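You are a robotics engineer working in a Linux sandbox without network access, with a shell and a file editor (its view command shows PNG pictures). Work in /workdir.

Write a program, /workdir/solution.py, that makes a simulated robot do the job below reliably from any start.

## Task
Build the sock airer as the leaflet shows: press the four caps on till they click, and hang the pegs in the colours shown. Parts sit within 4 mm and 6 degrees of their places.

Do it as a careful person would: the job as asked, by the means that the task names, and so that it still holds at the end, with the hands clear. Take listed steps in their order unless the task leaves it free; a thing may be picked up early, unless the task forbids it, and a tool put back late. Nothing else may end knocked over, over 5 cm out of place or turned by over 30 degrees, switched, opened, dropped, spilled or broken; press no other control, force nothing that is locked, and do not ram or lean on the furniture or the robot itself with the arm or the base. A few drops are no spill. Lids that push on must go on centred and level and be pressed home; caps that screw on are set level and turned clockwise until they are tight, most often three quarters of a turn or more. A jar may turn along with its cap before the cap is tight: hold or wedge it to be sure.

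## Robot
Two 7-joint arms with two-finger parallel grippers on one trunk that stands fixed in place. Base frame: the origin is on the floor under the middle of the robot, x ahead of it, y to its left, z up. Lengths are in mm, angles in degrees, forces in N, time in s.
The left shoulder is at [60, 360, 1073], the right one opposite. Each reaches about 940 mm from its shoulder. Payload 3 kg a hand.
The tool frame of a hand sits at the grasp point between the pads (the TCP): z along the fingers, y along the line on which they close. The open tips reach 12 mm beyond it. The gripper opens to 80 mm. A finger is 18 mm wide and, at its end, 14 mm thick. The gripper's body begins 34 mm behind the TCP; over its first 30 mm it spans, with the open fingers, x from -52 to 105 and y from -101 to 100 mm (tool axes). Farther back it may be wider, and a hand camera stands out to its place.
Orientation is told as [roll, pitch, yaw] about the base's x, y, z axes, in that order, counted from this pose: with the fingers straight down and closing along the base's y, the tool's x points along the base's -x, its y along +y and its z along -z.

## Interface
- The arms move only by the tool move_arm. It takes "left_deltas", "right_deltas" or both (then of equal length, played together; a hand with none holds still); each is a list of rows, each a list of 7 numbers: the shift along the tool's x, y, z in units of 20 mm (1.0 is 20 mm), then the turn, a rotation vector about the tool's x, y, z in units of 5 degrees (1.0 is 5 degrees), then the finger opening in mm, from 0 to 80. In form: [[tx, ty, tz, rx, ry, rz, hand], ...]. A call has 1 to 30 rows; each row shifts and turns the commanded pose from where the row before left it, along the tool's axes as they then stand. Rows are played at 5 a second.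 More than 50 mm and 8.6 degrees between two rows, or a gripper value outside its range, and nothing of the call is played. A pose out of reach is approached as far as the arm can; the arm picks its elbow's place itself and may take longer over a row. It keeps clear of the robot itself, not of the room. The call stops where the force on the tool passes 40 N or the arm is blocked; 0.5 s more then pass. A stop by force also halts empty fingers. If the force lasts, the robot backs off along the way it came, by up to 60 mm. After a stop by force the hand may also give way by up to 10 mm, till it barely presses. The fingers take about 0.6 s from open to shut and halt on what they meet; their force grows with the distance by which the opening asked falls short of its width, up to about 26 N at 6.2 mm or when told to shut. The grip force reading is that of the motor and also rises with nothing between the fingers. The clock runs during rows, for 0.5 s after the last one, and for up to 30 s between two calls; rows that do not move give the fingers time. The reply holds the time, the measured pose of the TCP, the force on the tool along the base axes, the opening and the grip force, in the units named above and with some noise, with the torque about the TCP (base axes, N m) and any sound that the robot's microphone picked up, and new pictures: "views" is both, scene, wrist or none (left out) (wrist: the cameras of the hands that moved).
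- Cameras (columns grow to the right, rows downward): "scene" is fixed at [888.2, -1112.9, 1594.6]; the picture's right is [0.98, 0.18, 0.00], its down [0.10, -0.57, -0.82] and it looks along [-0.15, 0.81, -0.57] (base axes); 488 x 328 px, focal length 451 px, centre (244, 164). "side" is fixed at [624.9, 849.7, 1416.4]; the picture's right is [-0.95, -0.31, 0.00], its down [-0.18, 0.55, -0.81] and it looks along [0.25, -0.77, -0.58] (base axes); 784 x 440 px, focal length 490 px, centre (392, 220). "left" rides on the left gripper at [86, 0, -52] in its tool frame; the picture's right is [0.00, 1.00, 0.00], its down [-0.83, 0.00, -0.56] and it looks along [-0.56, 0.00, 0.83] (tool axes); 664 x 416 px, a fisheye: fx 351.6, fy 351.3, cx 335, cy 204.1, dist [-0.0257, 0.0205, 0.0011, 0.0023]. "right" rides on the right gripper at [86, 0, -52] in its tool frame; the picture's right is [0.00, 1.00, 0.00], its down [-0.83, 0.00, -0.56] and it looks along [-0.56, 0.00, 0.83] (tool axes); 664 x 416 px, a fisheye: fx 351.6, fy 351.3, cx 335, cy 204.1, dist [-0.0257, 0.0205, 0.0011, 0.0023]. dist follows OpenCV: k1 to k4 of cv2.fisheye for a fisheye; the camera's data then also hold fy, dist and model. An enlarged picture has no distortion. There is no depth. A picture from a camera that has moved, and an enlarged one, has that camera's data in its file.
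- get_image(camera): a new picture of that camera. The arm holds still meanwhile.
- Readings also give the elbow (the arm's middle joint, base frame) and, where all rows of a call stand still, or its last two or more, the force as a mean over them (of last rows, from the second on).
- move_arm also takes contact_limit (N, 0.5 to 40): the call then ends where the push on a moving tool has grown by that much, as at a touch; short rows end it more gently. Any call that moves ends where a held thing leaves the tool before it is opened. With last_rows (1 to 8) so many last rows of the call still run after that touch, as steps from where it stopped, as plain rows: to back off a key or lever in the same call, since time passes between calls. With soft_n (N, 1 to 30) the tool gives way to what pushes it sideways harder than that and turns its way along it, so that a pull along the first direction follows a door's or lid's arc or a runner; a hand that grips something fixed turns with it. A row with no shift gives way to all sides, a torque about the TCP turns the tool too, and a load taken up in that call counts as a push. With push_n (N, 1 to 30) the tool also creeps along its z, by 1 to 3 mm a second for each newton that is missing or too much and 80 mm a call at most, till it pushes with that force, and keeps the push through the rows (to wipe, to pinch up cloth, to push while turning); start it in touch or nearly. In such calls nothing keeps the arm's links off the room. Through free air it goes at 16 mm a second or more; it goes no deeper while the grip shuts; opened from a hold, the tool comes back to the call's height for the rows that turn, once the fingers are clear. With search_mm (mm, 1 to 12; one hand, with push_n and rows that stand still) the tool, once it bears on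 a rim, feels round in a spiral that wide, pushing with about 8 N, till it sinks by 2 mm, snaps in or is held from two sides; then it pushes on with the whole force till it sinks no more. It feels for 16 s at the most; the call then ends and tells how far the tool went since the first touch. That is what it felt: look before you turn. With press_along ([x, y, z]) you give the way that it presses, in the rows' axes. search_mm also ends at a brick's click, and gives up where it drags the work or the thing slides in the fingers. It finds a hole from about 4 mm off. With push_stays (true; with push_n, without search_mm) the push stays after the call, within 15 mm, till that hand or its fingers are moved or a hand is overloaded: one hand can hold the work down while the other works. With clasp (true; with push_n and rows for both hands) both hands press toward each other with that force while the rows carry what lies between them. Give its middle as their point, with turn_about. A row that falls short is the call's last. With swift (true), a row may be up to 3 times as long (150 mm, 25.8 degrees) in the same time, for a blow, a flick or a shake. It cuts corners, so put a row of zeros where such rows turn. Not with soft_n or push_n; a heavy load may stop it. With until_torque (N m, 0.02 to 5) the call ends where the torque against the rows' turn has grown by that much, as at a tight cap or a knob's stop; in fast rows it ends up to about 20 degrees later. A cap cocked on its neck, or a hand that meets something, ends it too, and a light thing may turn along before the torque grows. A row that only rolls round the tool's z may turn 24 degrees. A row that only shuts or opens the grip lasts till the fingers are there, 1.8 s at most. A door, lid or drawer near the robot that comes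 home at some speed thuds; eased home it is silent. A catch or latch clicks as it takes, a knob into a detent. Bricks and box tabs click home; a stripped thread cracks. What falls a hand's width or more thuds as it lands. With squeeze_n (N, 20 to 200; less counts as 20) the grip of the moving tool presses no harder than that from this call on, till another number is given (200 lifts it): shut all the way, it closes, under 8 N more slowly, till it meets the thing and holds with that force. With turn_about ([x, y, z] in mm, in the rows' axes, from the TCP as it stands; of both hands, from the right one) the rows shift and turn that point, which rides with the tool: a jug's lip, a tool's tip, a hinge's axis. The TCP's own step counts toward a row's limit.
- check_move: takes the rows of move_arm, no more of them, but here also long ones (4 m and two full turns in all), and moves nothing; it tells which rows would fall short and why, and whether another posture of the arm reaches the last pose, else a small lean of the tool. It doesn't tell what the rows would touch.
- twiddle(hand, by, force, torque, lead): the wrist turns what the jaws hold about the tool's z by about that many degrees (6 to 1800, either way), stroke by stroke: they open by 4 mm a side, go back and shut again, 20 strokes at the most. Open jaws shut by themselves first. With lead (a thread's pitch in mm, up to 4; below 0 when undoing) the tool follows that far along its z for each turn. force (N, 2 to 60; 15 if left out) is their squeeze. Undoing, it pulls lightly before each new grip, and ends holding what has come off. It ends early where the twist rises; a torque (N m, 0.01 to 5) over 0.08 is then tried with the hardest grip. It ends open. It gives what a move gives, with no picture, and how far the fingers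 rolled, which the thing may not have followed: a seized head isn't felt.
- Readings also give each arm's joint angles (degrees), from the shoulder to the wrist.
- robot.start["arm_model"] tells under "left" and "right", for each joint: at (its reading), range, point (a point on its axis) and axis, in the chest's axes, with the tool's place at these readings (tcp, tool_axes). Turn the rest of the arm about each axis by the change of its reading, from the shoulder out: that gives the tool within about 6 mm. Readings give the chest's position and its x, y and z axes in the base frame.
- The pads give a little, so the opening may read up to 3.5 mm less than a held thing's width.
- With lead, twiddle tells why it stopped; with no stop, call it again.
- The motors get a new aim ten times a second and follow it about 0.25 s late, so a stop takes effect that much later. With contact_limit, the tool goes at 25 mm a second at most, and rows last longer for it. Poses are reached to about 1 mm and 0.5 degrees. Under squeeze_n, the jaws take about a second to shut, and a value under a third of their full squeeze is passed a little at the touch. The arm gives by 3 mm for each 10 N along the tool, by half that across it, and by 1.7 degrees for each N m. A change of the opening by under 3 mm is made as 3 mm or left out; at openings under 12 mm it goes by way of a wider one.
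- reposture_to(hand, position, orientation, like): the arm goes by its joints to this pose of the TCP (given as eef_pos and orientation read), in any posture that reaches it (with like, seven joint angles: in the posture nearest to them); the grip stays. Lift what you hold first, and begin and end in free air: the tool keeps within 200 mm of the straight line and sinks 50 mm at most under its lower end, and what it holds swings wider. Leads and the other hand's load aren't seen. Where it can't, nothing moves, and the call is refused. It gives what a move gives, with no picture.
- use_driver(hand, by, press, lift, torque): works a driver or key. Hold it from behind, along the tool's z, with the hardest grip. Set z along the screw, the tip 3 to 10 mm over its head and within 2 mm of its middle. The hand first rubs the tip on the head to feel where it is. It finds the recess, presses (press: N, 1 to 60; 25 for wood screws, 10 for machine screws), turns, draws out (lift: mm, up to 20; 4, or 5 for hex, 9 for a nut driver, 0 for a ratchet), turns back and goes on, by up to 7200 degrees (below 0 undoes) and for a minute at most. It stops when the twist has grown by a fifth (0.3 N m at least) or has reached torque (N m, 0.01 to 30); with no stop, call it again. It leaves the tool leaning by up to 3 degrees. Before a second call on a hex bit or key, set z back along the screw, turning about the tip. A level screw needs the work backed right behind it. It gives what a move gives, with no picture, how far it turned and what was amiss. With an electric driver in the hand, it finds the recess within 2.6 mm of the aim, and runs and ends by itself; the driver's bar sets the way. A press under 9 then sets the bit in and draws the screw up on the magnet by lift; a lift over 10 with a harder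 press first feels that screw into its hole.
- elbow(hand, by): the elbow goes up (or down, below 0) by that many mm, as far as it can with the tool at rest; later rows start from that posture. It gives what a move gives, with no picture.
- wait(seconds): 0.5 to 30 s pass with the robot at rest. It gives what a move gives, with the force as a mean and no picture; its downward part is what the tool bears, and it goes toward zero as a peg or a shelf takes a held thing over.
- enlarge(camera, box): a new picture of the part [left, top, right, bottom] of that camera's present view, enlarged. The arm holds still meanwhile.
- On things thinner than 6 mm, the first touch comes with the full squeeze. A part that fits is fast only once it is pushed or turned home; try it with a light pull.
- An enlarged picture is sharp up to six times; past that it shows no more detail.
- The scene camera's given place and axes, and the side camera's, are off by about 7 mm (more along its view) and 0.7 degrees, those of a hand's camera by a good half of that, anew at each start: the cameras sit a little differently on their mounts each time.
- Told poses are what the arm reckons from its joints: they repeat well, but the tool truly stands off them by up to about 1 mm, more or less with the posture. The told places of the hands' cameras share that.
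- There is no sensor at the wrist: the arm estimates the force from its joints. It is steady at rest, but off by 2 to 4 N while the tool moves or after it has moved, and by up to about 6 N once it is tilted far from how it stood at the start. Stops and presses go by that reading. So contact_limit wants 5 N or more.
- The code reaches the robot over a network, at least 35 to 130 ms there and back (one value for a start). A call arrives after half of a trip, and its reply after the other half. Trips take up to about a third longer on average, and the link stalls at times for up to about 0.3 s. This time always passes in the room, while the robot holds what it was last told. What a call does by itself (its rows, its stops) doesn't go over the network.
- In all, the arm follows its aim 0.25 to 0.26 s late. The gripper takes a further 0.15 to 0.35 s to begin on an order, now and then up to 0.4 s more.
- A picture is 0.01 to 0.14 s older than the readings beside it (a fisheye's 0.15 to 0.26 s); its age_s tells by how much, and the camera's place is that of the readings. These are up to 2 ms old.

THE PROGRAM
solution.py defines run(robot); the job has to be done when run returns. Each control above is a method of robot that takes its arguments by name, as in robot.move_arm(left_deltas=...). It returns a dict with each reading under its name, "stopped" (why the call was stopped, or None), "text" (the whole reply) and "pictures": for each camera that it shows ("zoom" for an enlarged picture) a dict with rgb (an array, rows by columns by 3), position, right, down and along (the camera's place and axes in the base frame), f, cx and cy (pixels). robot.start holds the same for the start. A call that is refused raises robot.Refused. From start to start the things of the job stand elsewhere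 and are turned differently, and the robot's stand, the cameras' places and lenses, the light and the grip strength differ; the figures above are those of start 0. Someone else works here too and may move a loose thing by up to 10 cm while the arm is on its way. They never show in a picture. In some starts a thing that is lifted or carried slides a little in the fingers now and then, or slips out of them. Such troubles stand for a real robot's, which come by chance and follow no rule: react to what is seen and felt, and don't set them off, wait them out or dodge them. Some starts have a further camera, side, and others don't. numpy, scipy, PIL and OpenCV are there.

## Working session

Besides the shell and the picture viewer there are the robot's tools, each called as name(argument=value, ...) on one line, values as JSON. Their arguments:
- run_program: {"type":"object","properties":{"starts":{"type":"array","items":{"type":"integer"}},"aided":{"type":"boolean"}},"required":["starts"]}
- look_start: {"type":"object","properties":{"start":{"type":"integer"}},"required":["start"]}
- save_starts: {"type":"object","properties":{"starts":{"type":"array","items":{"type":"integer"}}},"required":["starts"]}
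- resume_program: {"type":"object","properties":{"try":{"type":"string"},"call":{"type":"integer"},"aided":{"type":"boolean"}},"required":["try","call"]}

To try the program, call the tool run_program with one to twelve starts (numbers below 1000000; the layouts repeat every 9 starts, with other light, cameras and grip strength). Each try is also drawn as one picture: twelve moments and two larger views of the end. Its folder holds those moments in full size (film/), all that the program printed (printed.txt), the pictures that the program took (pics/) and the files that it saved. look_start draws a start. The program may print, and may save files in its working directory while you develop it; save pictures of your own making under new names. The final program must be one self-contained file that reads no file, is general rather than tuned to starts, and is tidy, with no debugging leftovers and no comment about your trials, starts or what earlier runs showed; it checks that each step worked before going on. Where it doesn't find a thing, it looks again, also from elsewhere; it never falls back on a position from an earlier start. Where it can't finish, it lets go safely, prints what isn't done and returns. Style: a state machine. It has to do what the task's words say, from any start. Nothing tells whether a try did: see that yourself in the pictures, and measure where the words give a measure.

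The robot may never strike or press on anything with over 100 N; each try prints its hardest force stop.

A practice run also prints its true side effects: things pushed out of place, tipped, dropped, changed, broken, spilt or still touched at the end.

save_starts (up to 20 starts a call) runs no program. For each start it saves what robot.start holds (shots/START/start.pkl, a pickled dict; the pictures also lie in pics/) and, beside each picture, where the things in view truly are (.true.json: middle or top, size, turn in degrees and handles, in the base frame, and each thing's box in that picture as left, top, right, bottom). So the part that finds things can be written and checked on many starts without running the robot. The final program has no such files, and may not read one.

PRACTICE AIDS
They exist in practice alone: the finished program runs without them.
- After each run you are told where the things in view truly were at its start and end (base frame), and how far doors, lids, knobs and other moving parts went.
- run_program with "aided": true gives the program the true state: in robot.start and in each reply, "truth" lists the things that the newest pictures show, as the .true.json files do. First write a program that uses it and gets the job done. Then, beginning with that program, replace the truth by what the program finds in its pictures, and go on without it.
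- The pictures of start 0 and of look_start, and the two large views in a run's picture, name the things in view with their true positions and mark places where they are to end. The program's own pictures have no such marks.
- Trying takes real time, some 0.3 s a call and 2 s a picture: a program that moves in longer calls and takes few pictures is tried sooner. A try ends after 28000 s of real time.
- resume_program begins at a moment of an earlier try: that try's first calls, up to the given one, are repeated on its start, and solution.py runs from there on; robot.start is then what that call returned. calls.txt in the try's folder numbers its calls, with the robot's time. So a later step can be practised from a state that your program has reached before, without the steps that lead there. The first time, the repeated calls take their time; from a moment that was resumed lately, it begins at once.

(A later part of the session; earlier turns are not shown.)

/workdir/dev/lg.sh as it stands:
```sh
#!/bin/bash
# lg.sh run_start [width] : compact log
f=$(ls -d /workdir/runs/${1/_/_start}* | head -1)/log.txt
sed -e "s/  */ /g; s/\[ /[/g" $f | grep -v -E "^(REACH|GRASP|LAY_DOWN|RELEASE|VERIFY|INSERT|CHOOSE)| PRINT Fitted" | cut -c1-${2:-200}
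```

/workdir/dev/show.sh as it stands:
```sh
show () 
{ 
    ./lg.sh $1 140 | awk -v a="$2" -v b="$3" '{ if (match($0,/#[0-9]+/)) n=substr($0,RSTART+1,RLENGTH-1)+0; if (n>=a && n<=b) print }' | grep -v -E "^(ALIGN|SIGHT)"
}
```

View /workdir/view/a.png

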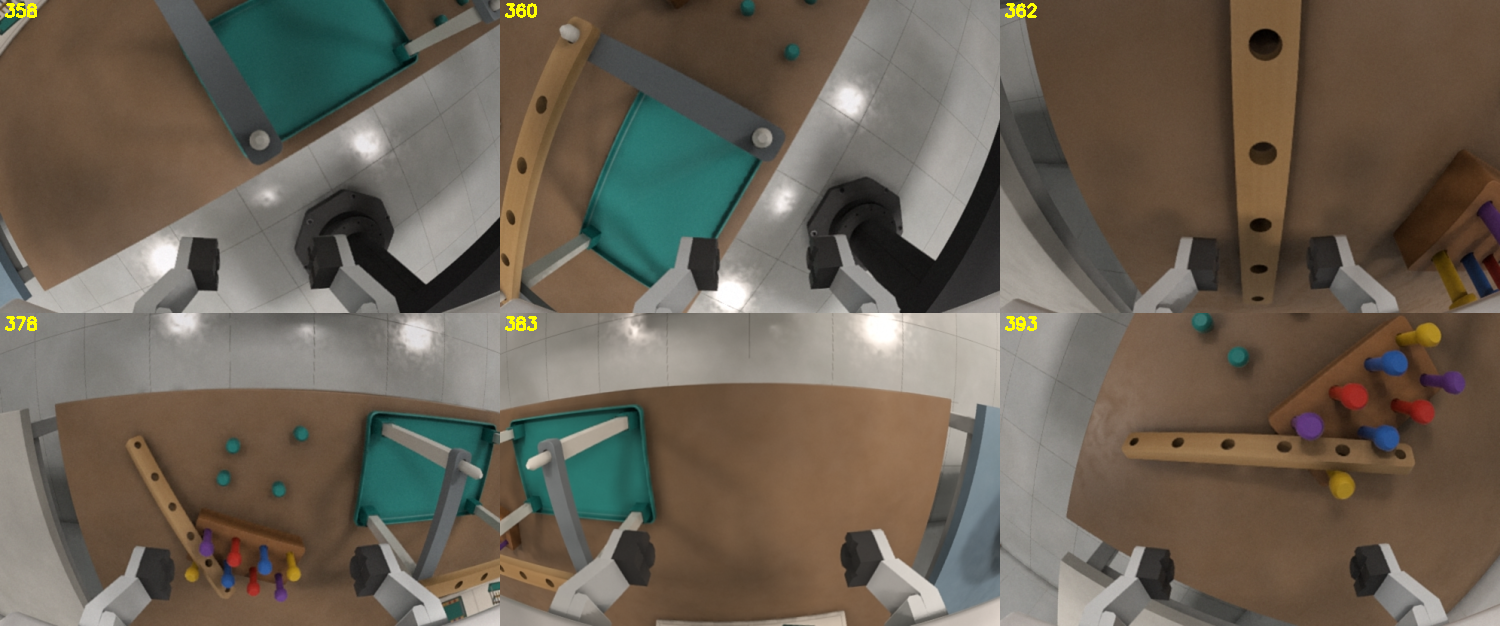

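```bash
cd /workdir/dev; source show.sh; show 037_603 826 882 | cut -c1-170 | head -70
```

```text
 #826 t=1888 r 10 [617.3, -13.8, 957.5] F [-0.4, 0.0, 3.7] w 18.9 
 fit #829 peg 0.93/60 e0.9 moved [0.4 -0.1 -2. ] [-0.5 -0.9 0. ] err [-0.1 -0.5 -1. ]
 PLAN right peg (735,-436) y-30 l-26 -> yellow peg 4 of the near bar (609,-63) y179 l60 m52 o32/32 cpu 1s
 fit #832 peg 0.70/54 e0.7 moved [1. 0.2 0. ] [-0. -0. -0.3] err [2.4 -1.3 0.2]
 #837 t=1906 r 8.0 [737.5, -436.2, 758.2] F [-1.3, 0.9, 0.3] w 31.7 
 #841 t=1910 r [737.6, -436.7, 758.5] F [-0.4, 1.0, -1.4] w 18.5 
 !! #845 yellow dolly peg is at [615.0, -64.0, 1006.0] model [614.5 -63.5 1002.8] HELD
 load #845 peg best 0.85 slid [1.4 0.1 -1.3] [0. 0. -0.] err [-0.9 0.5 -1.3] cpu 1.3
 fit #845 bar 0.78/145 e0.8 moved [-1.9 -0.9 0. ] [0. 0. -0.1] err [-2.1 -1.3 0. ]
 load #847 peg best 0.75 slid [0.9 -0.1 -0.7] [0. -0. -0.] err [-1.1 1.3 -0.1] cpu 1.2
 fit #847 bar 0.70/141 e0.7 moved [0.6 -2.2 0. ] [0. -0. 0.3] err [-1.8 -3.5 0. ]
 #852 t=1929 r 10 [608.1, -66.2, 1023.1] F [-1.2, -0.8, -1.5] w 18.5 STOP 
 load #855 peg best 0.83 slid [-0.2 0. 0.3] [-0. 0. 0.] err [-1.3 1. -0.1] cpu 0.1
 fit #855 bar 0.72/163 e0.7 moved [-0.1 -0.2 0. ] [0. -0. -0.] err [-1.9 -3.7 0. ]
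 #860 t=1938 r 10 [604.5, -66.3, 1023.3] F [-1.9, 0.1, -0.4] w 18.5 STOP 
 load #863 peg best 0.91 slid [-0.3 0. 0.1] [0. -0. 0.] err [-0.9 0.7 -0.6] cpu 0.1
 fit #863 bar 0.79/150 e0.8 moved [-0.1 0.3 0. ] [0. -0. 0.1] err [-2. -3.4 0. ]
 #865 t=1944 r 10 [610.2, -65.5, 1023.2] F [-0.7, 0.7, -0.3] w 18.5 STOP 
 load #868 peg best 0.77 slid [-0. 0.1 -0. ] [-0. 0. -0.] err [-0.7 0.7 -0.7] cpu 1.7
 fit #868 bar 0.79/151 e0.8 moved [0. -0.1 0. ] [0. -0. -0.] err [-2. -3.6 0. ]
 #872 t=1954 r 10 [602.9, -66.8, 1023.2] F [-0.6, -1.5, -1.7] w 18.5 STOP 
 load #875 peg best 0.76 slid [0. -0. 0.2] [0. 0. 0.] err [-0.6 0.9 -0.6] cpu 1.8
 fit #875 bar 0.77/139 e0.8 moved [0.5 -0.6 0. ] [0. -0. 0.1] err [-1.6 -4.1 0. ]
 #878 t=1963 r 10 [613.1, -67.3, 1023.3] F [-1.0, -0.8, -2.5] w 18.5 STOP 
 TROUBLE the peg does not go in
 PRINT Setback in INSERT: the peg does not go in
RECOVER #879 t=1965
 #882 t=1976 r 8.0 [630.1, -282.8, 757.9] F [-0.4, 2.1, 1.8] w 18.5 
```

```bash
cd /workdir/dev; export OMP_NUM_THREADS=1; python3 ov.py 037_603 2 760 845 847 863 875; source show.sh; show 037_603 882 1030 | grep -E "PLAN|fit #.* bar|load|STOP|TROUBLE" | cut -c1-150 | head -70
```

```text
 PLAN right peg (629,-284) y88 l-26 -> yellow peg 4 of the near bar (608,-66) y179 l59 m53 o32/32 cpu 1s
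 load #905 peg best 0.81 slid [1.2 -0.2 -0.2] [0.1 0. 0.1] err [-1.3 0.5 -0.6] cpu 1.3
 fit #905 bar 0.78/143 e0.8 moved [0.1 0.3 0. ] [0. 0. 0.] err [-1.6 -3.5 0. ]
 #907 t=2030 r 10 [607.9, -66.3, 1024.5] F [-2.1, 0.3, -0.2] w 18.5 STOP 
 load #910 peg best 0.86 slid [-0.3 -0.1 0.1] [0. 0. 0.] err [-0.8 0.2 -1.8] cpu 0.4
 fit #910 bar 0.77/166 e0.7 moved [-0.4 -0.5 0. ] [0. -0. -0.1] err [-1.8 -3.9 0. ]
 #915 t=2039 r 10 [605.6, -66.7, 1024.5] F [-2.1, 0.2, -1.9] w 18.5 STOP 
 load #918 peg best 0.77 slid [0.2 0. -0.3] [-0. 0. -0.] err [-1.5 0.7 -0.9] cpu 1.8
 fit #918 bar 0.84/145 e0.9 moved [0.3 0.3 0. ] [0. -0. 0.1] err [-1.6 -3.7 0. ]
 #923 t=2050 r 10 [611.0, -66.3, 1024.6] F [-0.5, -1.0, -1.3] w 18.5 STOP 
 load #926 peg best 0.97 slid [0.3 -0. -0.3] [0. 0. 0.] err [-1.5 0.2 -0.3] cpu 0.1
 fit #926 bar 0.79/164 e0.8 moved [-0.7 0.1 0. ] [0. -0. -0.2] err [-2. -3.6 0. ]
 #929 t=2057 r 10 [602.9, -66.4, 1024.5] F [-0.6, 0.3, -1.6] w 18.5 STOP 
 load #932 peg best 0.80 slid [0.1 0. 0.1] [0. -0. 0.] err [-0.9 1.1 -0.3] cpu 1.3
 fit #932 bar 0.78/144 e0.8 moved [0.5 -0. 0. ] [0. -0. 0.2] err [-1.8 -3.6 0. ]
 #937 t=2068 r 10 [613.0, -66.7, 1024.6] F [-1.4, 1.0, -1.0] w 18.5 STOP 
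 TROUBLE the peg does not go in
 PLAN right peg (629,-285) y88 l-26 -> yellow peg 4 of the near bar (607,-66) y179 l59 m53 o32/32 cpu 1s
 load #962 peg best 0.94 slid [0.3 -0.1 0. ] [0.1 0. 0. ] err [-0.8 0.2 -0.8] cpu 0.1
 fit #962 bar 0.72/162 e0.7 moved [0.1 0.3 0. ] [0. -0. -0.1] err [-1.7 -3.4 0. ]
 #967 t=2133 r 10 [608.9, -66.0, 1025.8] F [0.9, -1.3, -3.8] w 18.5 STOP 
 load #970 peg best 0.94 slid [-0. -0. -0.] [0. 0. -0.] err [-1.8 0.7 -0.9] cpu 0.1
 fit #970 bar 0.74/161 e0.7 moved [-0.3 -0.2 0. ] [0. -0. -0.] err [-2. -3.6 0. ]
 #972 t=2139 r 10 [605.2, -66.5, 1026.5] F [-1.5, -0.4, -1.7] w 18.5 STOP 
 load #975 peg best 0.80 slid [0.1 -0. -0.1] [0. -0. -0.] err [-1.8 0.3 -0.8] cpu 2.1
 fit #975 bar 0.83/144 e0.9 moved [0.3 0.1 0. ] [0. -0. 0.2] err [-1.9 -3.5 0. ]
 #979 t=2149 r 10 [610.5, -66.6, 1026.5] F [-1.8, 0.5, -1.6] w 18.5 STOP 
 load #982 peg best 0.91 slid [-0.2 -0. 0.2] [0. 0. 0.] err [-1. 0.2 -0.8] cpu 0.1
 fit #982 bar 0.74/138 e0.8 moved [0.1 -0.6 0. ] [0. -0. -0.] err [-1.8 -4.1 0. ]
 #984 t=2156 r 10 [602.7, -66.8, 1026.4] F [-0.5, -1.4, -2.2] w 18.5 STOP 
 load #987 peg best 0.80 slid [0.1 -0.1 -0. ] [0.1 0. 0. ] err [-1.8 0.8 -1.2] cpu 1.8
 fit #987 bar 0.77/144 e0.8 moved [-0. 0.3 0. ] [0. 0. 0.1] err [-1.8 -3.8 0. ]
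 #992 t=2166 r 10 [613.3, -66.9, 1026.5] F [0.5, 0.4, -1.4] w 18.5 STOP 
 TROUBLE the peg does not go in
 PLAN right peg (630,-285) y89 l-26 -> yellow peg 4 of the near bar (608,-67) y179 l59 m53 o32/32 cpu 1s
 load #1018 peg best 0.83 slid [0.9 -0.1 -0.2] [0. 0. 0.] err [-1.5 0.2 -1.3] cpu 0.1
 fit #1018 bar 0.81/160 e0.8 moved [-0.3 3.2 0. ] [0. -0. -0.2] err [-1.8 -1.1 0. ]
 load #1020 peg best 0.89 slid [-0. 0. -0.] [-0. 0. 0.] err [-1. 0.5 -1.3] cpu 0.1
 fit #1020 bar 0.79/138 e0.8 moved [0.3 0.4 0. ] [0. -0. 0.1] err [-1.7 -0.7 0. ]
```

View /workdir/view/a.png

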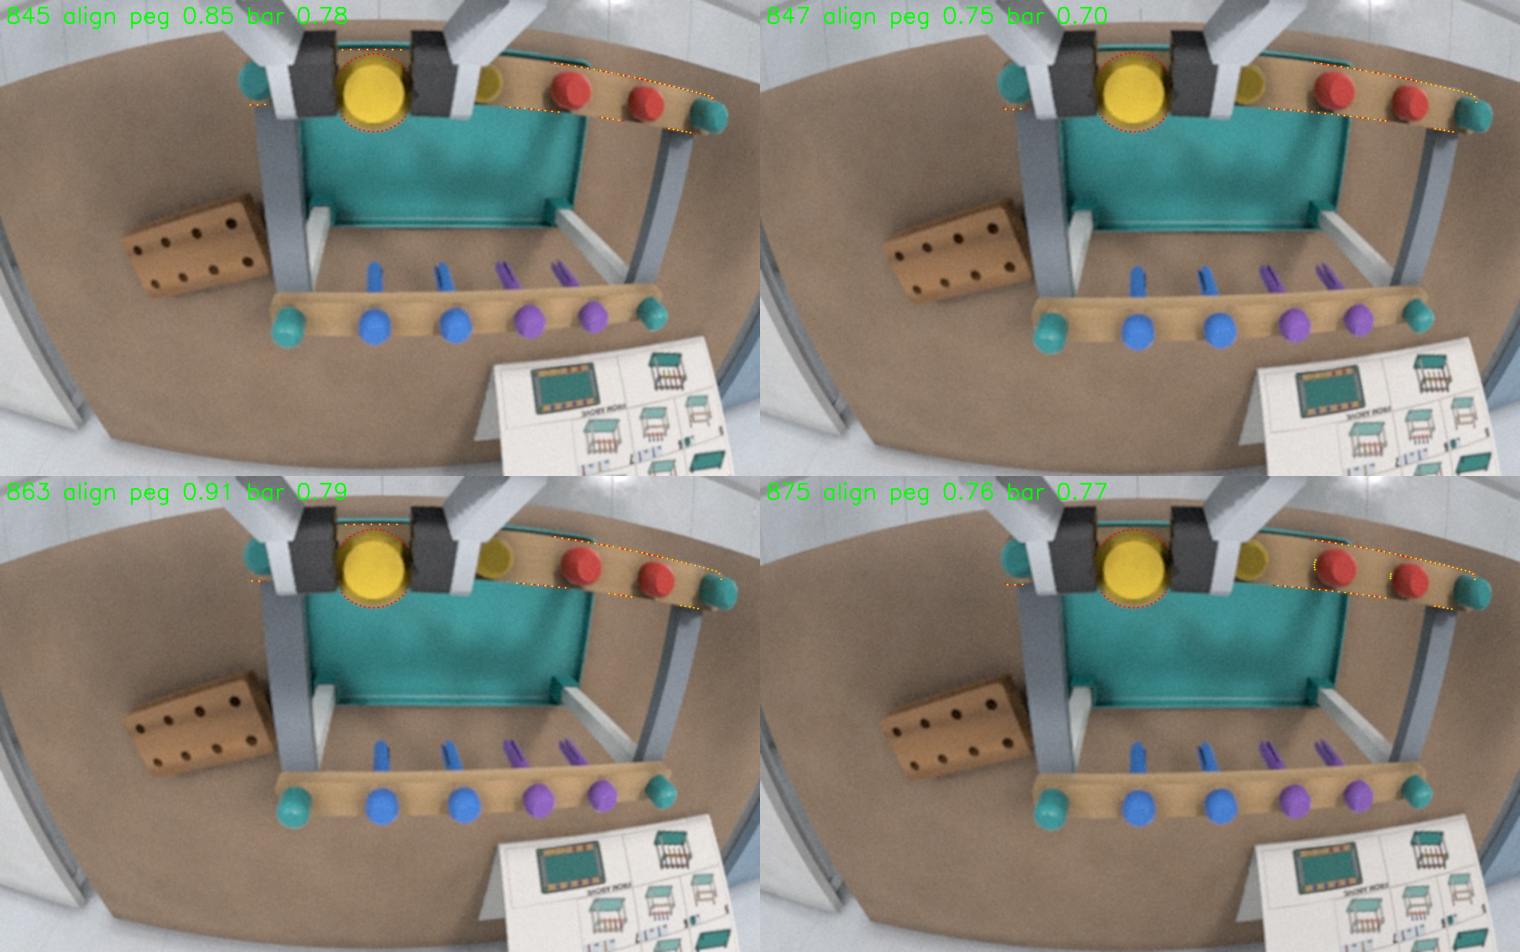

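```bash
cd /workdir/dev; source show.sh; F='PLAN|fit #.* bar|load|STOP|TROUBLE|WAY|HAUL|FALLEN|DROP'; show 037_601 360 580 | grep -E "$F" | cut -c1-150 | head -48; echo; show 037_604 900 945 | grep -E "$F" | cut -c1-150 | head -12
```

```text
 DROP far right cap row 4 of 14 [629.9 -244.9 916.8]
 TROUBLE the cap has slipped from the right hand
 PLAN right cap (653,-236) y119 l0 -> far right cap (760,-129) y74 l0 m61 o32/32 cpu 1s
 load #382 cap best 1.00 slid [0.1 -0.1 -0.1] [0.1 -0.9 0. ] cpu 0.1
 fit #382 bar 0.84/98 e0.8 moved [-0.5 -1. 0. ] [0. 0. -0.] err [-0.1 -1.2 0. ]
 #385 t=700 r 13 [761.6, -129.1, 959.7] F [-1.1, -0.9, -1.1] w 18.4 STOP HEARD snap
 PLAN right cap (697,-193) y90 l-20 -> near left cap (613,123) y104 l-20 m55 o32/32 cpu 1s
 load #402 cap best 1.00 slid [-0.2 -0.2 0.1] [0.1 -0.5 -0. ] cpu 0.1
 fit #402 bar 0.87/205 e0.9 moved [-0.4 2.3 0. ] [-0. -0. 0.4] err [-0.8 -0.4 0. ]
 #408 t=734 r 13 [614.1, 126.3, 961.5] F [-0.1, 0.4, 0.5] w 18.4 STOP HEARD snap
 HAUL left [686. -3.2] 0 -> [688. 353.] 0 cpu 31
 PLAN left cap (876,85) y-164 l50 -> SPOT (765,564) y135 l50 m42 o32/32 cpu 2s
 HAUL left [687.6 346.2] 0 -> [688. 3.] 0 cpu 1
 PLAN left cap (772,563) y44 l0 -> near right cap (618,-116) y-59 l0 m62 o32/32 cpu 1s
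 PLAN left cap (770,561) y-14 l0 -> SPOT (735,557) y-90 l42 m62 o32/32 cpu 2s
 FALLEN cap teal [733.3 559.8 751.8] axis [44. 50. -74.] 
 PLAN left cap (733,560) y-131 l-3 -> SPOT (735,553) y-90 l45 m56 o32/32 cpu 3s
 PLAN left cap (732,561) y-109 l-3 -> SPOT (735,553) y-90 l45 m58 o32/32 cpu 3s
 #507 t=1010 l 8.0 [735.3, 553.5, 756.3] F [-1.8, -1.0, 1.5] w 19.2 STOP 
 PLAN left cap (729,558) y89 l0 -> near right cap (617,-116) y-15 l0 m62 o32/32 cpu 2s
 PLAN left cap (731,548) y90 l-29 -> near right cap (611,-115) y164 l59 m52 o32/32 cpu 2s
 load #533 cap best 1.00 slid [-1.4 0.1 1.2] [-0. -2. -0.] cpu 0.0
 fit #533 bar 1.00/192 e1.0 moved [2.4 0.1 0. ] [0. 0. 0.5] err [0.6 -0.7 0. ]
 load #535 cap best 1.00 slid [0. -0.1 -0.3] [0. 2. -0.1] cpu 0.0
 fit #535 bar 0.92/181 e0.9 moved [-0.1 0.1 0. ] [0. 0. -0.] err [0.6 -0.6 0. ]
 #537 t=1074 l 12 [613.9, -114.9, 981.6] F [0.0, 0.2, 4.4] w 17.6 STOP 
 #538 t=1075 l 12 [614.2, -115.3, 981.6] F [-0.6, 0.1, 2.6] w 17.6 STOP 
 #539 t=1077 l 16 [614.4, -114.8, 981.6] F [0.3, -0.7, 3.4] w 17.6 STOP 
 load #542 cap best 1.00 slid [-0.1 0. 0. ] [-0. -0.4 -0.1] cpu 0.0
 fit #542 bar 0.98/192 e1.0 moved [-0. 0.2 -0. ] [-0. -0. -0.] err [0.6 -0.4 0. ]
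 #545 t=1084 l 12 [611.0, -114.5, 981.5] F [1.1, 0.0, 3.5] w 17.6 STOP 
 #546 t=1085 l 12 [610.6, -114.1, 981.4] F [0.2, 1.5, 4.1] w 17.6 STOP 
 #547 t=1087 l 16 [611.3, -115.3, 981.1] F [0.5, 1.8, 3.8] w 17.6 STOP 
 load #550 cap best 0.97 slid [0.8 0.1 -0.7] [-0. 0.7 -0. ] cpu 0.1
 fit #550 bar 0.95/190 e0.9 moved [-0.1 -0.5 0. ] [0. 0. 0.] err [0.4 -0.9 0. ]
 #555 t=1096 l 12 [616.2, -116.2, 981.4] F [-0.6, 1.1, 5.4] w 17.6 STOP 
 #556 t=1097 l 12 [615.4, -115.6, 981.4] F [0.9, 0.5, 3.7] w 17.6 STOP 
 #557 t=1099 l 16 [615.9, -115.8, 981.4] F [1.5, 0.5, 4.8] w 17.6 STOP 
 load #560 cap best 0.97 slid [0.2 -0. -0.1] [0. 0.2 -0. ] cpu 0.1
 fit #560 bar 0.98/195 e1.0 moved [0.1 0.4 -0. ] [-0. -0. 0.] err [0.6 -0.5 0. ]
 #565 t=1107 l 12 [609.8, -113.0, 980.9] F [-0.4, -1.0, 4.1] w 17.6 STOP 
 #566 t=1108 l 12 [608.9, -113.0, 980.8] F [-0.7, 0.6, 4.1] w 17.6 STOP 
 #567 t=1110 l 16 [609.8, -113.3, 981.0] F [-0.4, 1.0, 2.6] w 17.6 STOP 
 load #570 cap best 1.00 slid [0.6 0.1 -0.6] [-0. 0.6 0. ] cpu 0.1
 fit #570 bar 0.98/190 e1.0 moved [-0. -0. -0.] [-0. -0. 0.] err [0.4 -0.6 0. ]
 #575 t=1119 l 12 [618.3, -115.7, 980.6] F [-0.5, -0.5, 4.1] w 17.6 STOP 
 #576 t=1120 l 12 [618.2, -115.2, 980.6] F [-0.1, -1.4, 3.8] w 17.6 STOP 
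 #577 t=1122 l 16 [618.7, -115.6, 980.6] F [-0.1, -0.2, 4.2] w 17.6 STOP 

 FALLEN peg yellow [664.8 -315.1 748.2] axis [-86. 50. 6.] 
 PLAN right peg (629,-294) y-30 l-26 -> yellow peg 4 of the near bar (609,-61) y-179 l59 m53 o32/32 cpu 1s
 load #915 peg best 0.86 slid [1.1 0.1 -0.2] [-0. 0. -0.] err [0.6 -0.2 0.1] cpu 0.1
 fit #915 bar 0.60/167 e0.6 moved [1.3 -0.6 0. ] [0. -0. 0.2] err [0.7 3.2 0. ]
 #920 t=2073 r 10 [611.3, -61.8, 1026.0] F [1.1, -0.9, 2.9] w 18.5 STOP 
 load #923 peg best 0.89 slid [-2.2 -0.1 1.2] [0. -0. 0.] err [0.3 -0.5 0.4] cpu 0.1
 fit #923 bar 0.67/169 e0.7 moved [0.1 -0.5 0. ] [0. -0. 0.] err [0.7 2.7 0. ]
 load #925 peg best 0.85 slid [-0.1 0.1 0. ] [-0.1 0. -0. ] err [1. -0.5 -0.2] cpu 0.1
 fit #925 bar 0.59/170 e0.6 moved [0.1 0.2 0. ] [0. -0. 0.1] err [0.7 2.9 0. ]
 #928 t=2082 r 10 [609.1, -62.0, 1028.7] F [1.2, 0.3, 1.5] w 18.2 STOP 
 load #931 peg best 0.82 slid [-0.1 -0. 0.2] [0. 0. 0.] err [0.7 -1. 0.1] cpu 0.1
 fit #931 bar 0.67/172 e0.7 moved [0.1 -0.3 0. ] [0. -0. -0.] err [0.8 2.6 0. ]
```

```bash
cd /workdir/dev; source show.sh; F='PLAN|STOP|TROUBLE|WAY|HAUL|FALLEN|DROP|STOCK \{|MAKE_ROOM #|HEARD'; show 037_611 368 580 | grep -E "$F" | grep -v "snap" | cut -c1-150 | head -60
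```

```text
 DROP far right cap row 0 of 12 [631.2 -350.8 785.2]
 TROUBLE the cap has slipped from the right hand
 STOCK {'peg': 8, 'cap': 3} base [685.4 -1.7] 1 cpu 11
 FALLEN cap teal [1136.3 -273.6 750. ] axis [34. 94. -0.] 
 PLAN right cap (640,-345) y-44 l0 -> far right cap (761,-127) y0 l0 m61 o32/32 cpu 2s
 PLAN right cap (683,-212) y-119 l39 -> near left cap (611,124) y-74 l40 m59 o32/32 cpu 1s
 STOCK {'peg': 8, 'cap': 1} base [687. 1.] 1 cpu 11
 FALLEN cap teal [1134.6 -270.4 750. ] axis [35. 94. -0.] 
MAKE_ROOM #433 t=838
 TROUBLE no hand can fetch the teal cap
 STOCK {'peg': 8, 'cap': 1} base [686.9 1.3] 1 cpu 11
 FALLEN cap teal [1136.8 -271. 750. ] axis [37. 93. -0.] 
MAKE_ROOM #443 t=886
 TROUBLE no hand can fetch the teal cap
 STOCK {'peg': 8, 'cap': 1} base [687.2 1.1] 1 cpu 11
 FALLEN cap teal [1134.7 -271. 750. ] axis [32. 95. -0.] 
MAKE_ROOM #453 t=934
 TROUBLE no hand can fetch the teal cap
 STOCK {'peg': 8, 'cap': 1} base [687.3 0.8] 1 cpu 11
 FALLEN cap teal [1136.8 -270.9 750. ] axis [35. 94. -0.] 
MAKE_ROOM #463 t=982
 TROUBLE no hand can fetch the teal cap
 STOCK {'peg': 8, 'cap': 1} base [685.3 -1.3] 1 cpu 13
 FALLEN cap teal [1137. -270.7 750. ] axis [38. 92. -0.] 
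MAKE_ROOM #473 t=1030
 TROUBLE no hand can fetch the teal cap
 STOCK {'peg': 8, 'cap': 1} base [685.3 -1.5] 1 cpu 12
 FALLEN cap teal [1134.1 -270. 750. ] axis [40. 92. -0.] 
MAKE_ROOM #483 t=1078
 TROUBLE no hand can fetch the teal cap
 STOCK {'peg': 8, 'cap': 1} base [685.3 -1.6] 1 cpu 13
 FALLEN cap teal [1136. -270.5 750. ] axis [37. 93. -0.] 
MAKE_ROOM #493 t=1125
 TROUBLE no hand can fetch the teal cap
 STOCK {'peg': 8, 'cap': 1} base [685.6 -1.5] 1 cpu 11
 FALLEN cap teal [1136.5 -271.7 750. ] axis [36. 93. -0.] 
MAKE_ROOM #503 t=1173
 TROUBLE no hand can fetch the teal cap
 STOCK {'peg': 8, 'cap': 1} base [685.6 -1.3] 1 cpu 9
 FALLEN cap teal [1138.1 -271.2 750. ] axis [37. 93. -0.] 
MAKE_ROOM #513 t=1216
 TROUBLE no hand can fetch the teal cap
 STOCK {'peg': 8, 'cap': 1} base [685.4 -1.5] 1 cpu 10
 FALLEN cap teal [603.7 -84.7 755.8] axis [0. 0. 100.] askew
 STOCK {'peg': 8, 'cap': 1} base [688.4 -1.5] 1 cpu 18
 FALLEN cap teal [607.1 -85.1 755.7] axis [0. 0. 100.] askew
 WAY left 11 [601.1 -79.3 767.7] stroke [0. 0. 0.] out [563.1 -83.1 782.5] cost 1.4 outcome [606. -78.4 755.7] [0. 0. 100.] cpu 6
 PLAN left cap (601,-79) y-169 l55 -> SPOT (627,249) y115 l55 m30 o44/32 cpu 6s
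 TROUBLE the fingers missed the cap
 STOCK {'peg': 8, 'cap': 1} base [685.1 -1.3] 1 cpu 8
 FALLEN cap teal [603.4 -84.4 755.8] axis [0. 0. 100.] askew
 STOCK {'peg': 8, 'cap': 1} base [689.8 -0.6] 1 cpu 12
 FALLEN cap teal [608.3 -83.9 755.7] axis [0. 0. 100.] askew
 WAY left 12 [603.6 -79.6 765. ] stroke [0. 0. 0.] out [550.1 -70.9 779.3] cost 0.4 outcome [608.1 -79.4 755.7] [0. 0. 100.] cpu 6
 PLAN left cap (603,-79) y-177 l49 -> SPOT (633,247) y32 l49 m29 o44/32 cpu 6s
 TROUBLE the fingers missed the cap
 STOCK {'peg': 8, 'cap': 1} base [685. -1.] 1 cpu 7
 FALLEN cap teal [1134.2 -271. 750. ] axis [34. 94. -0.] 
MAKE_ROOM #579 t=1458
 TROUBLE no hand can fetch the teal cap
```

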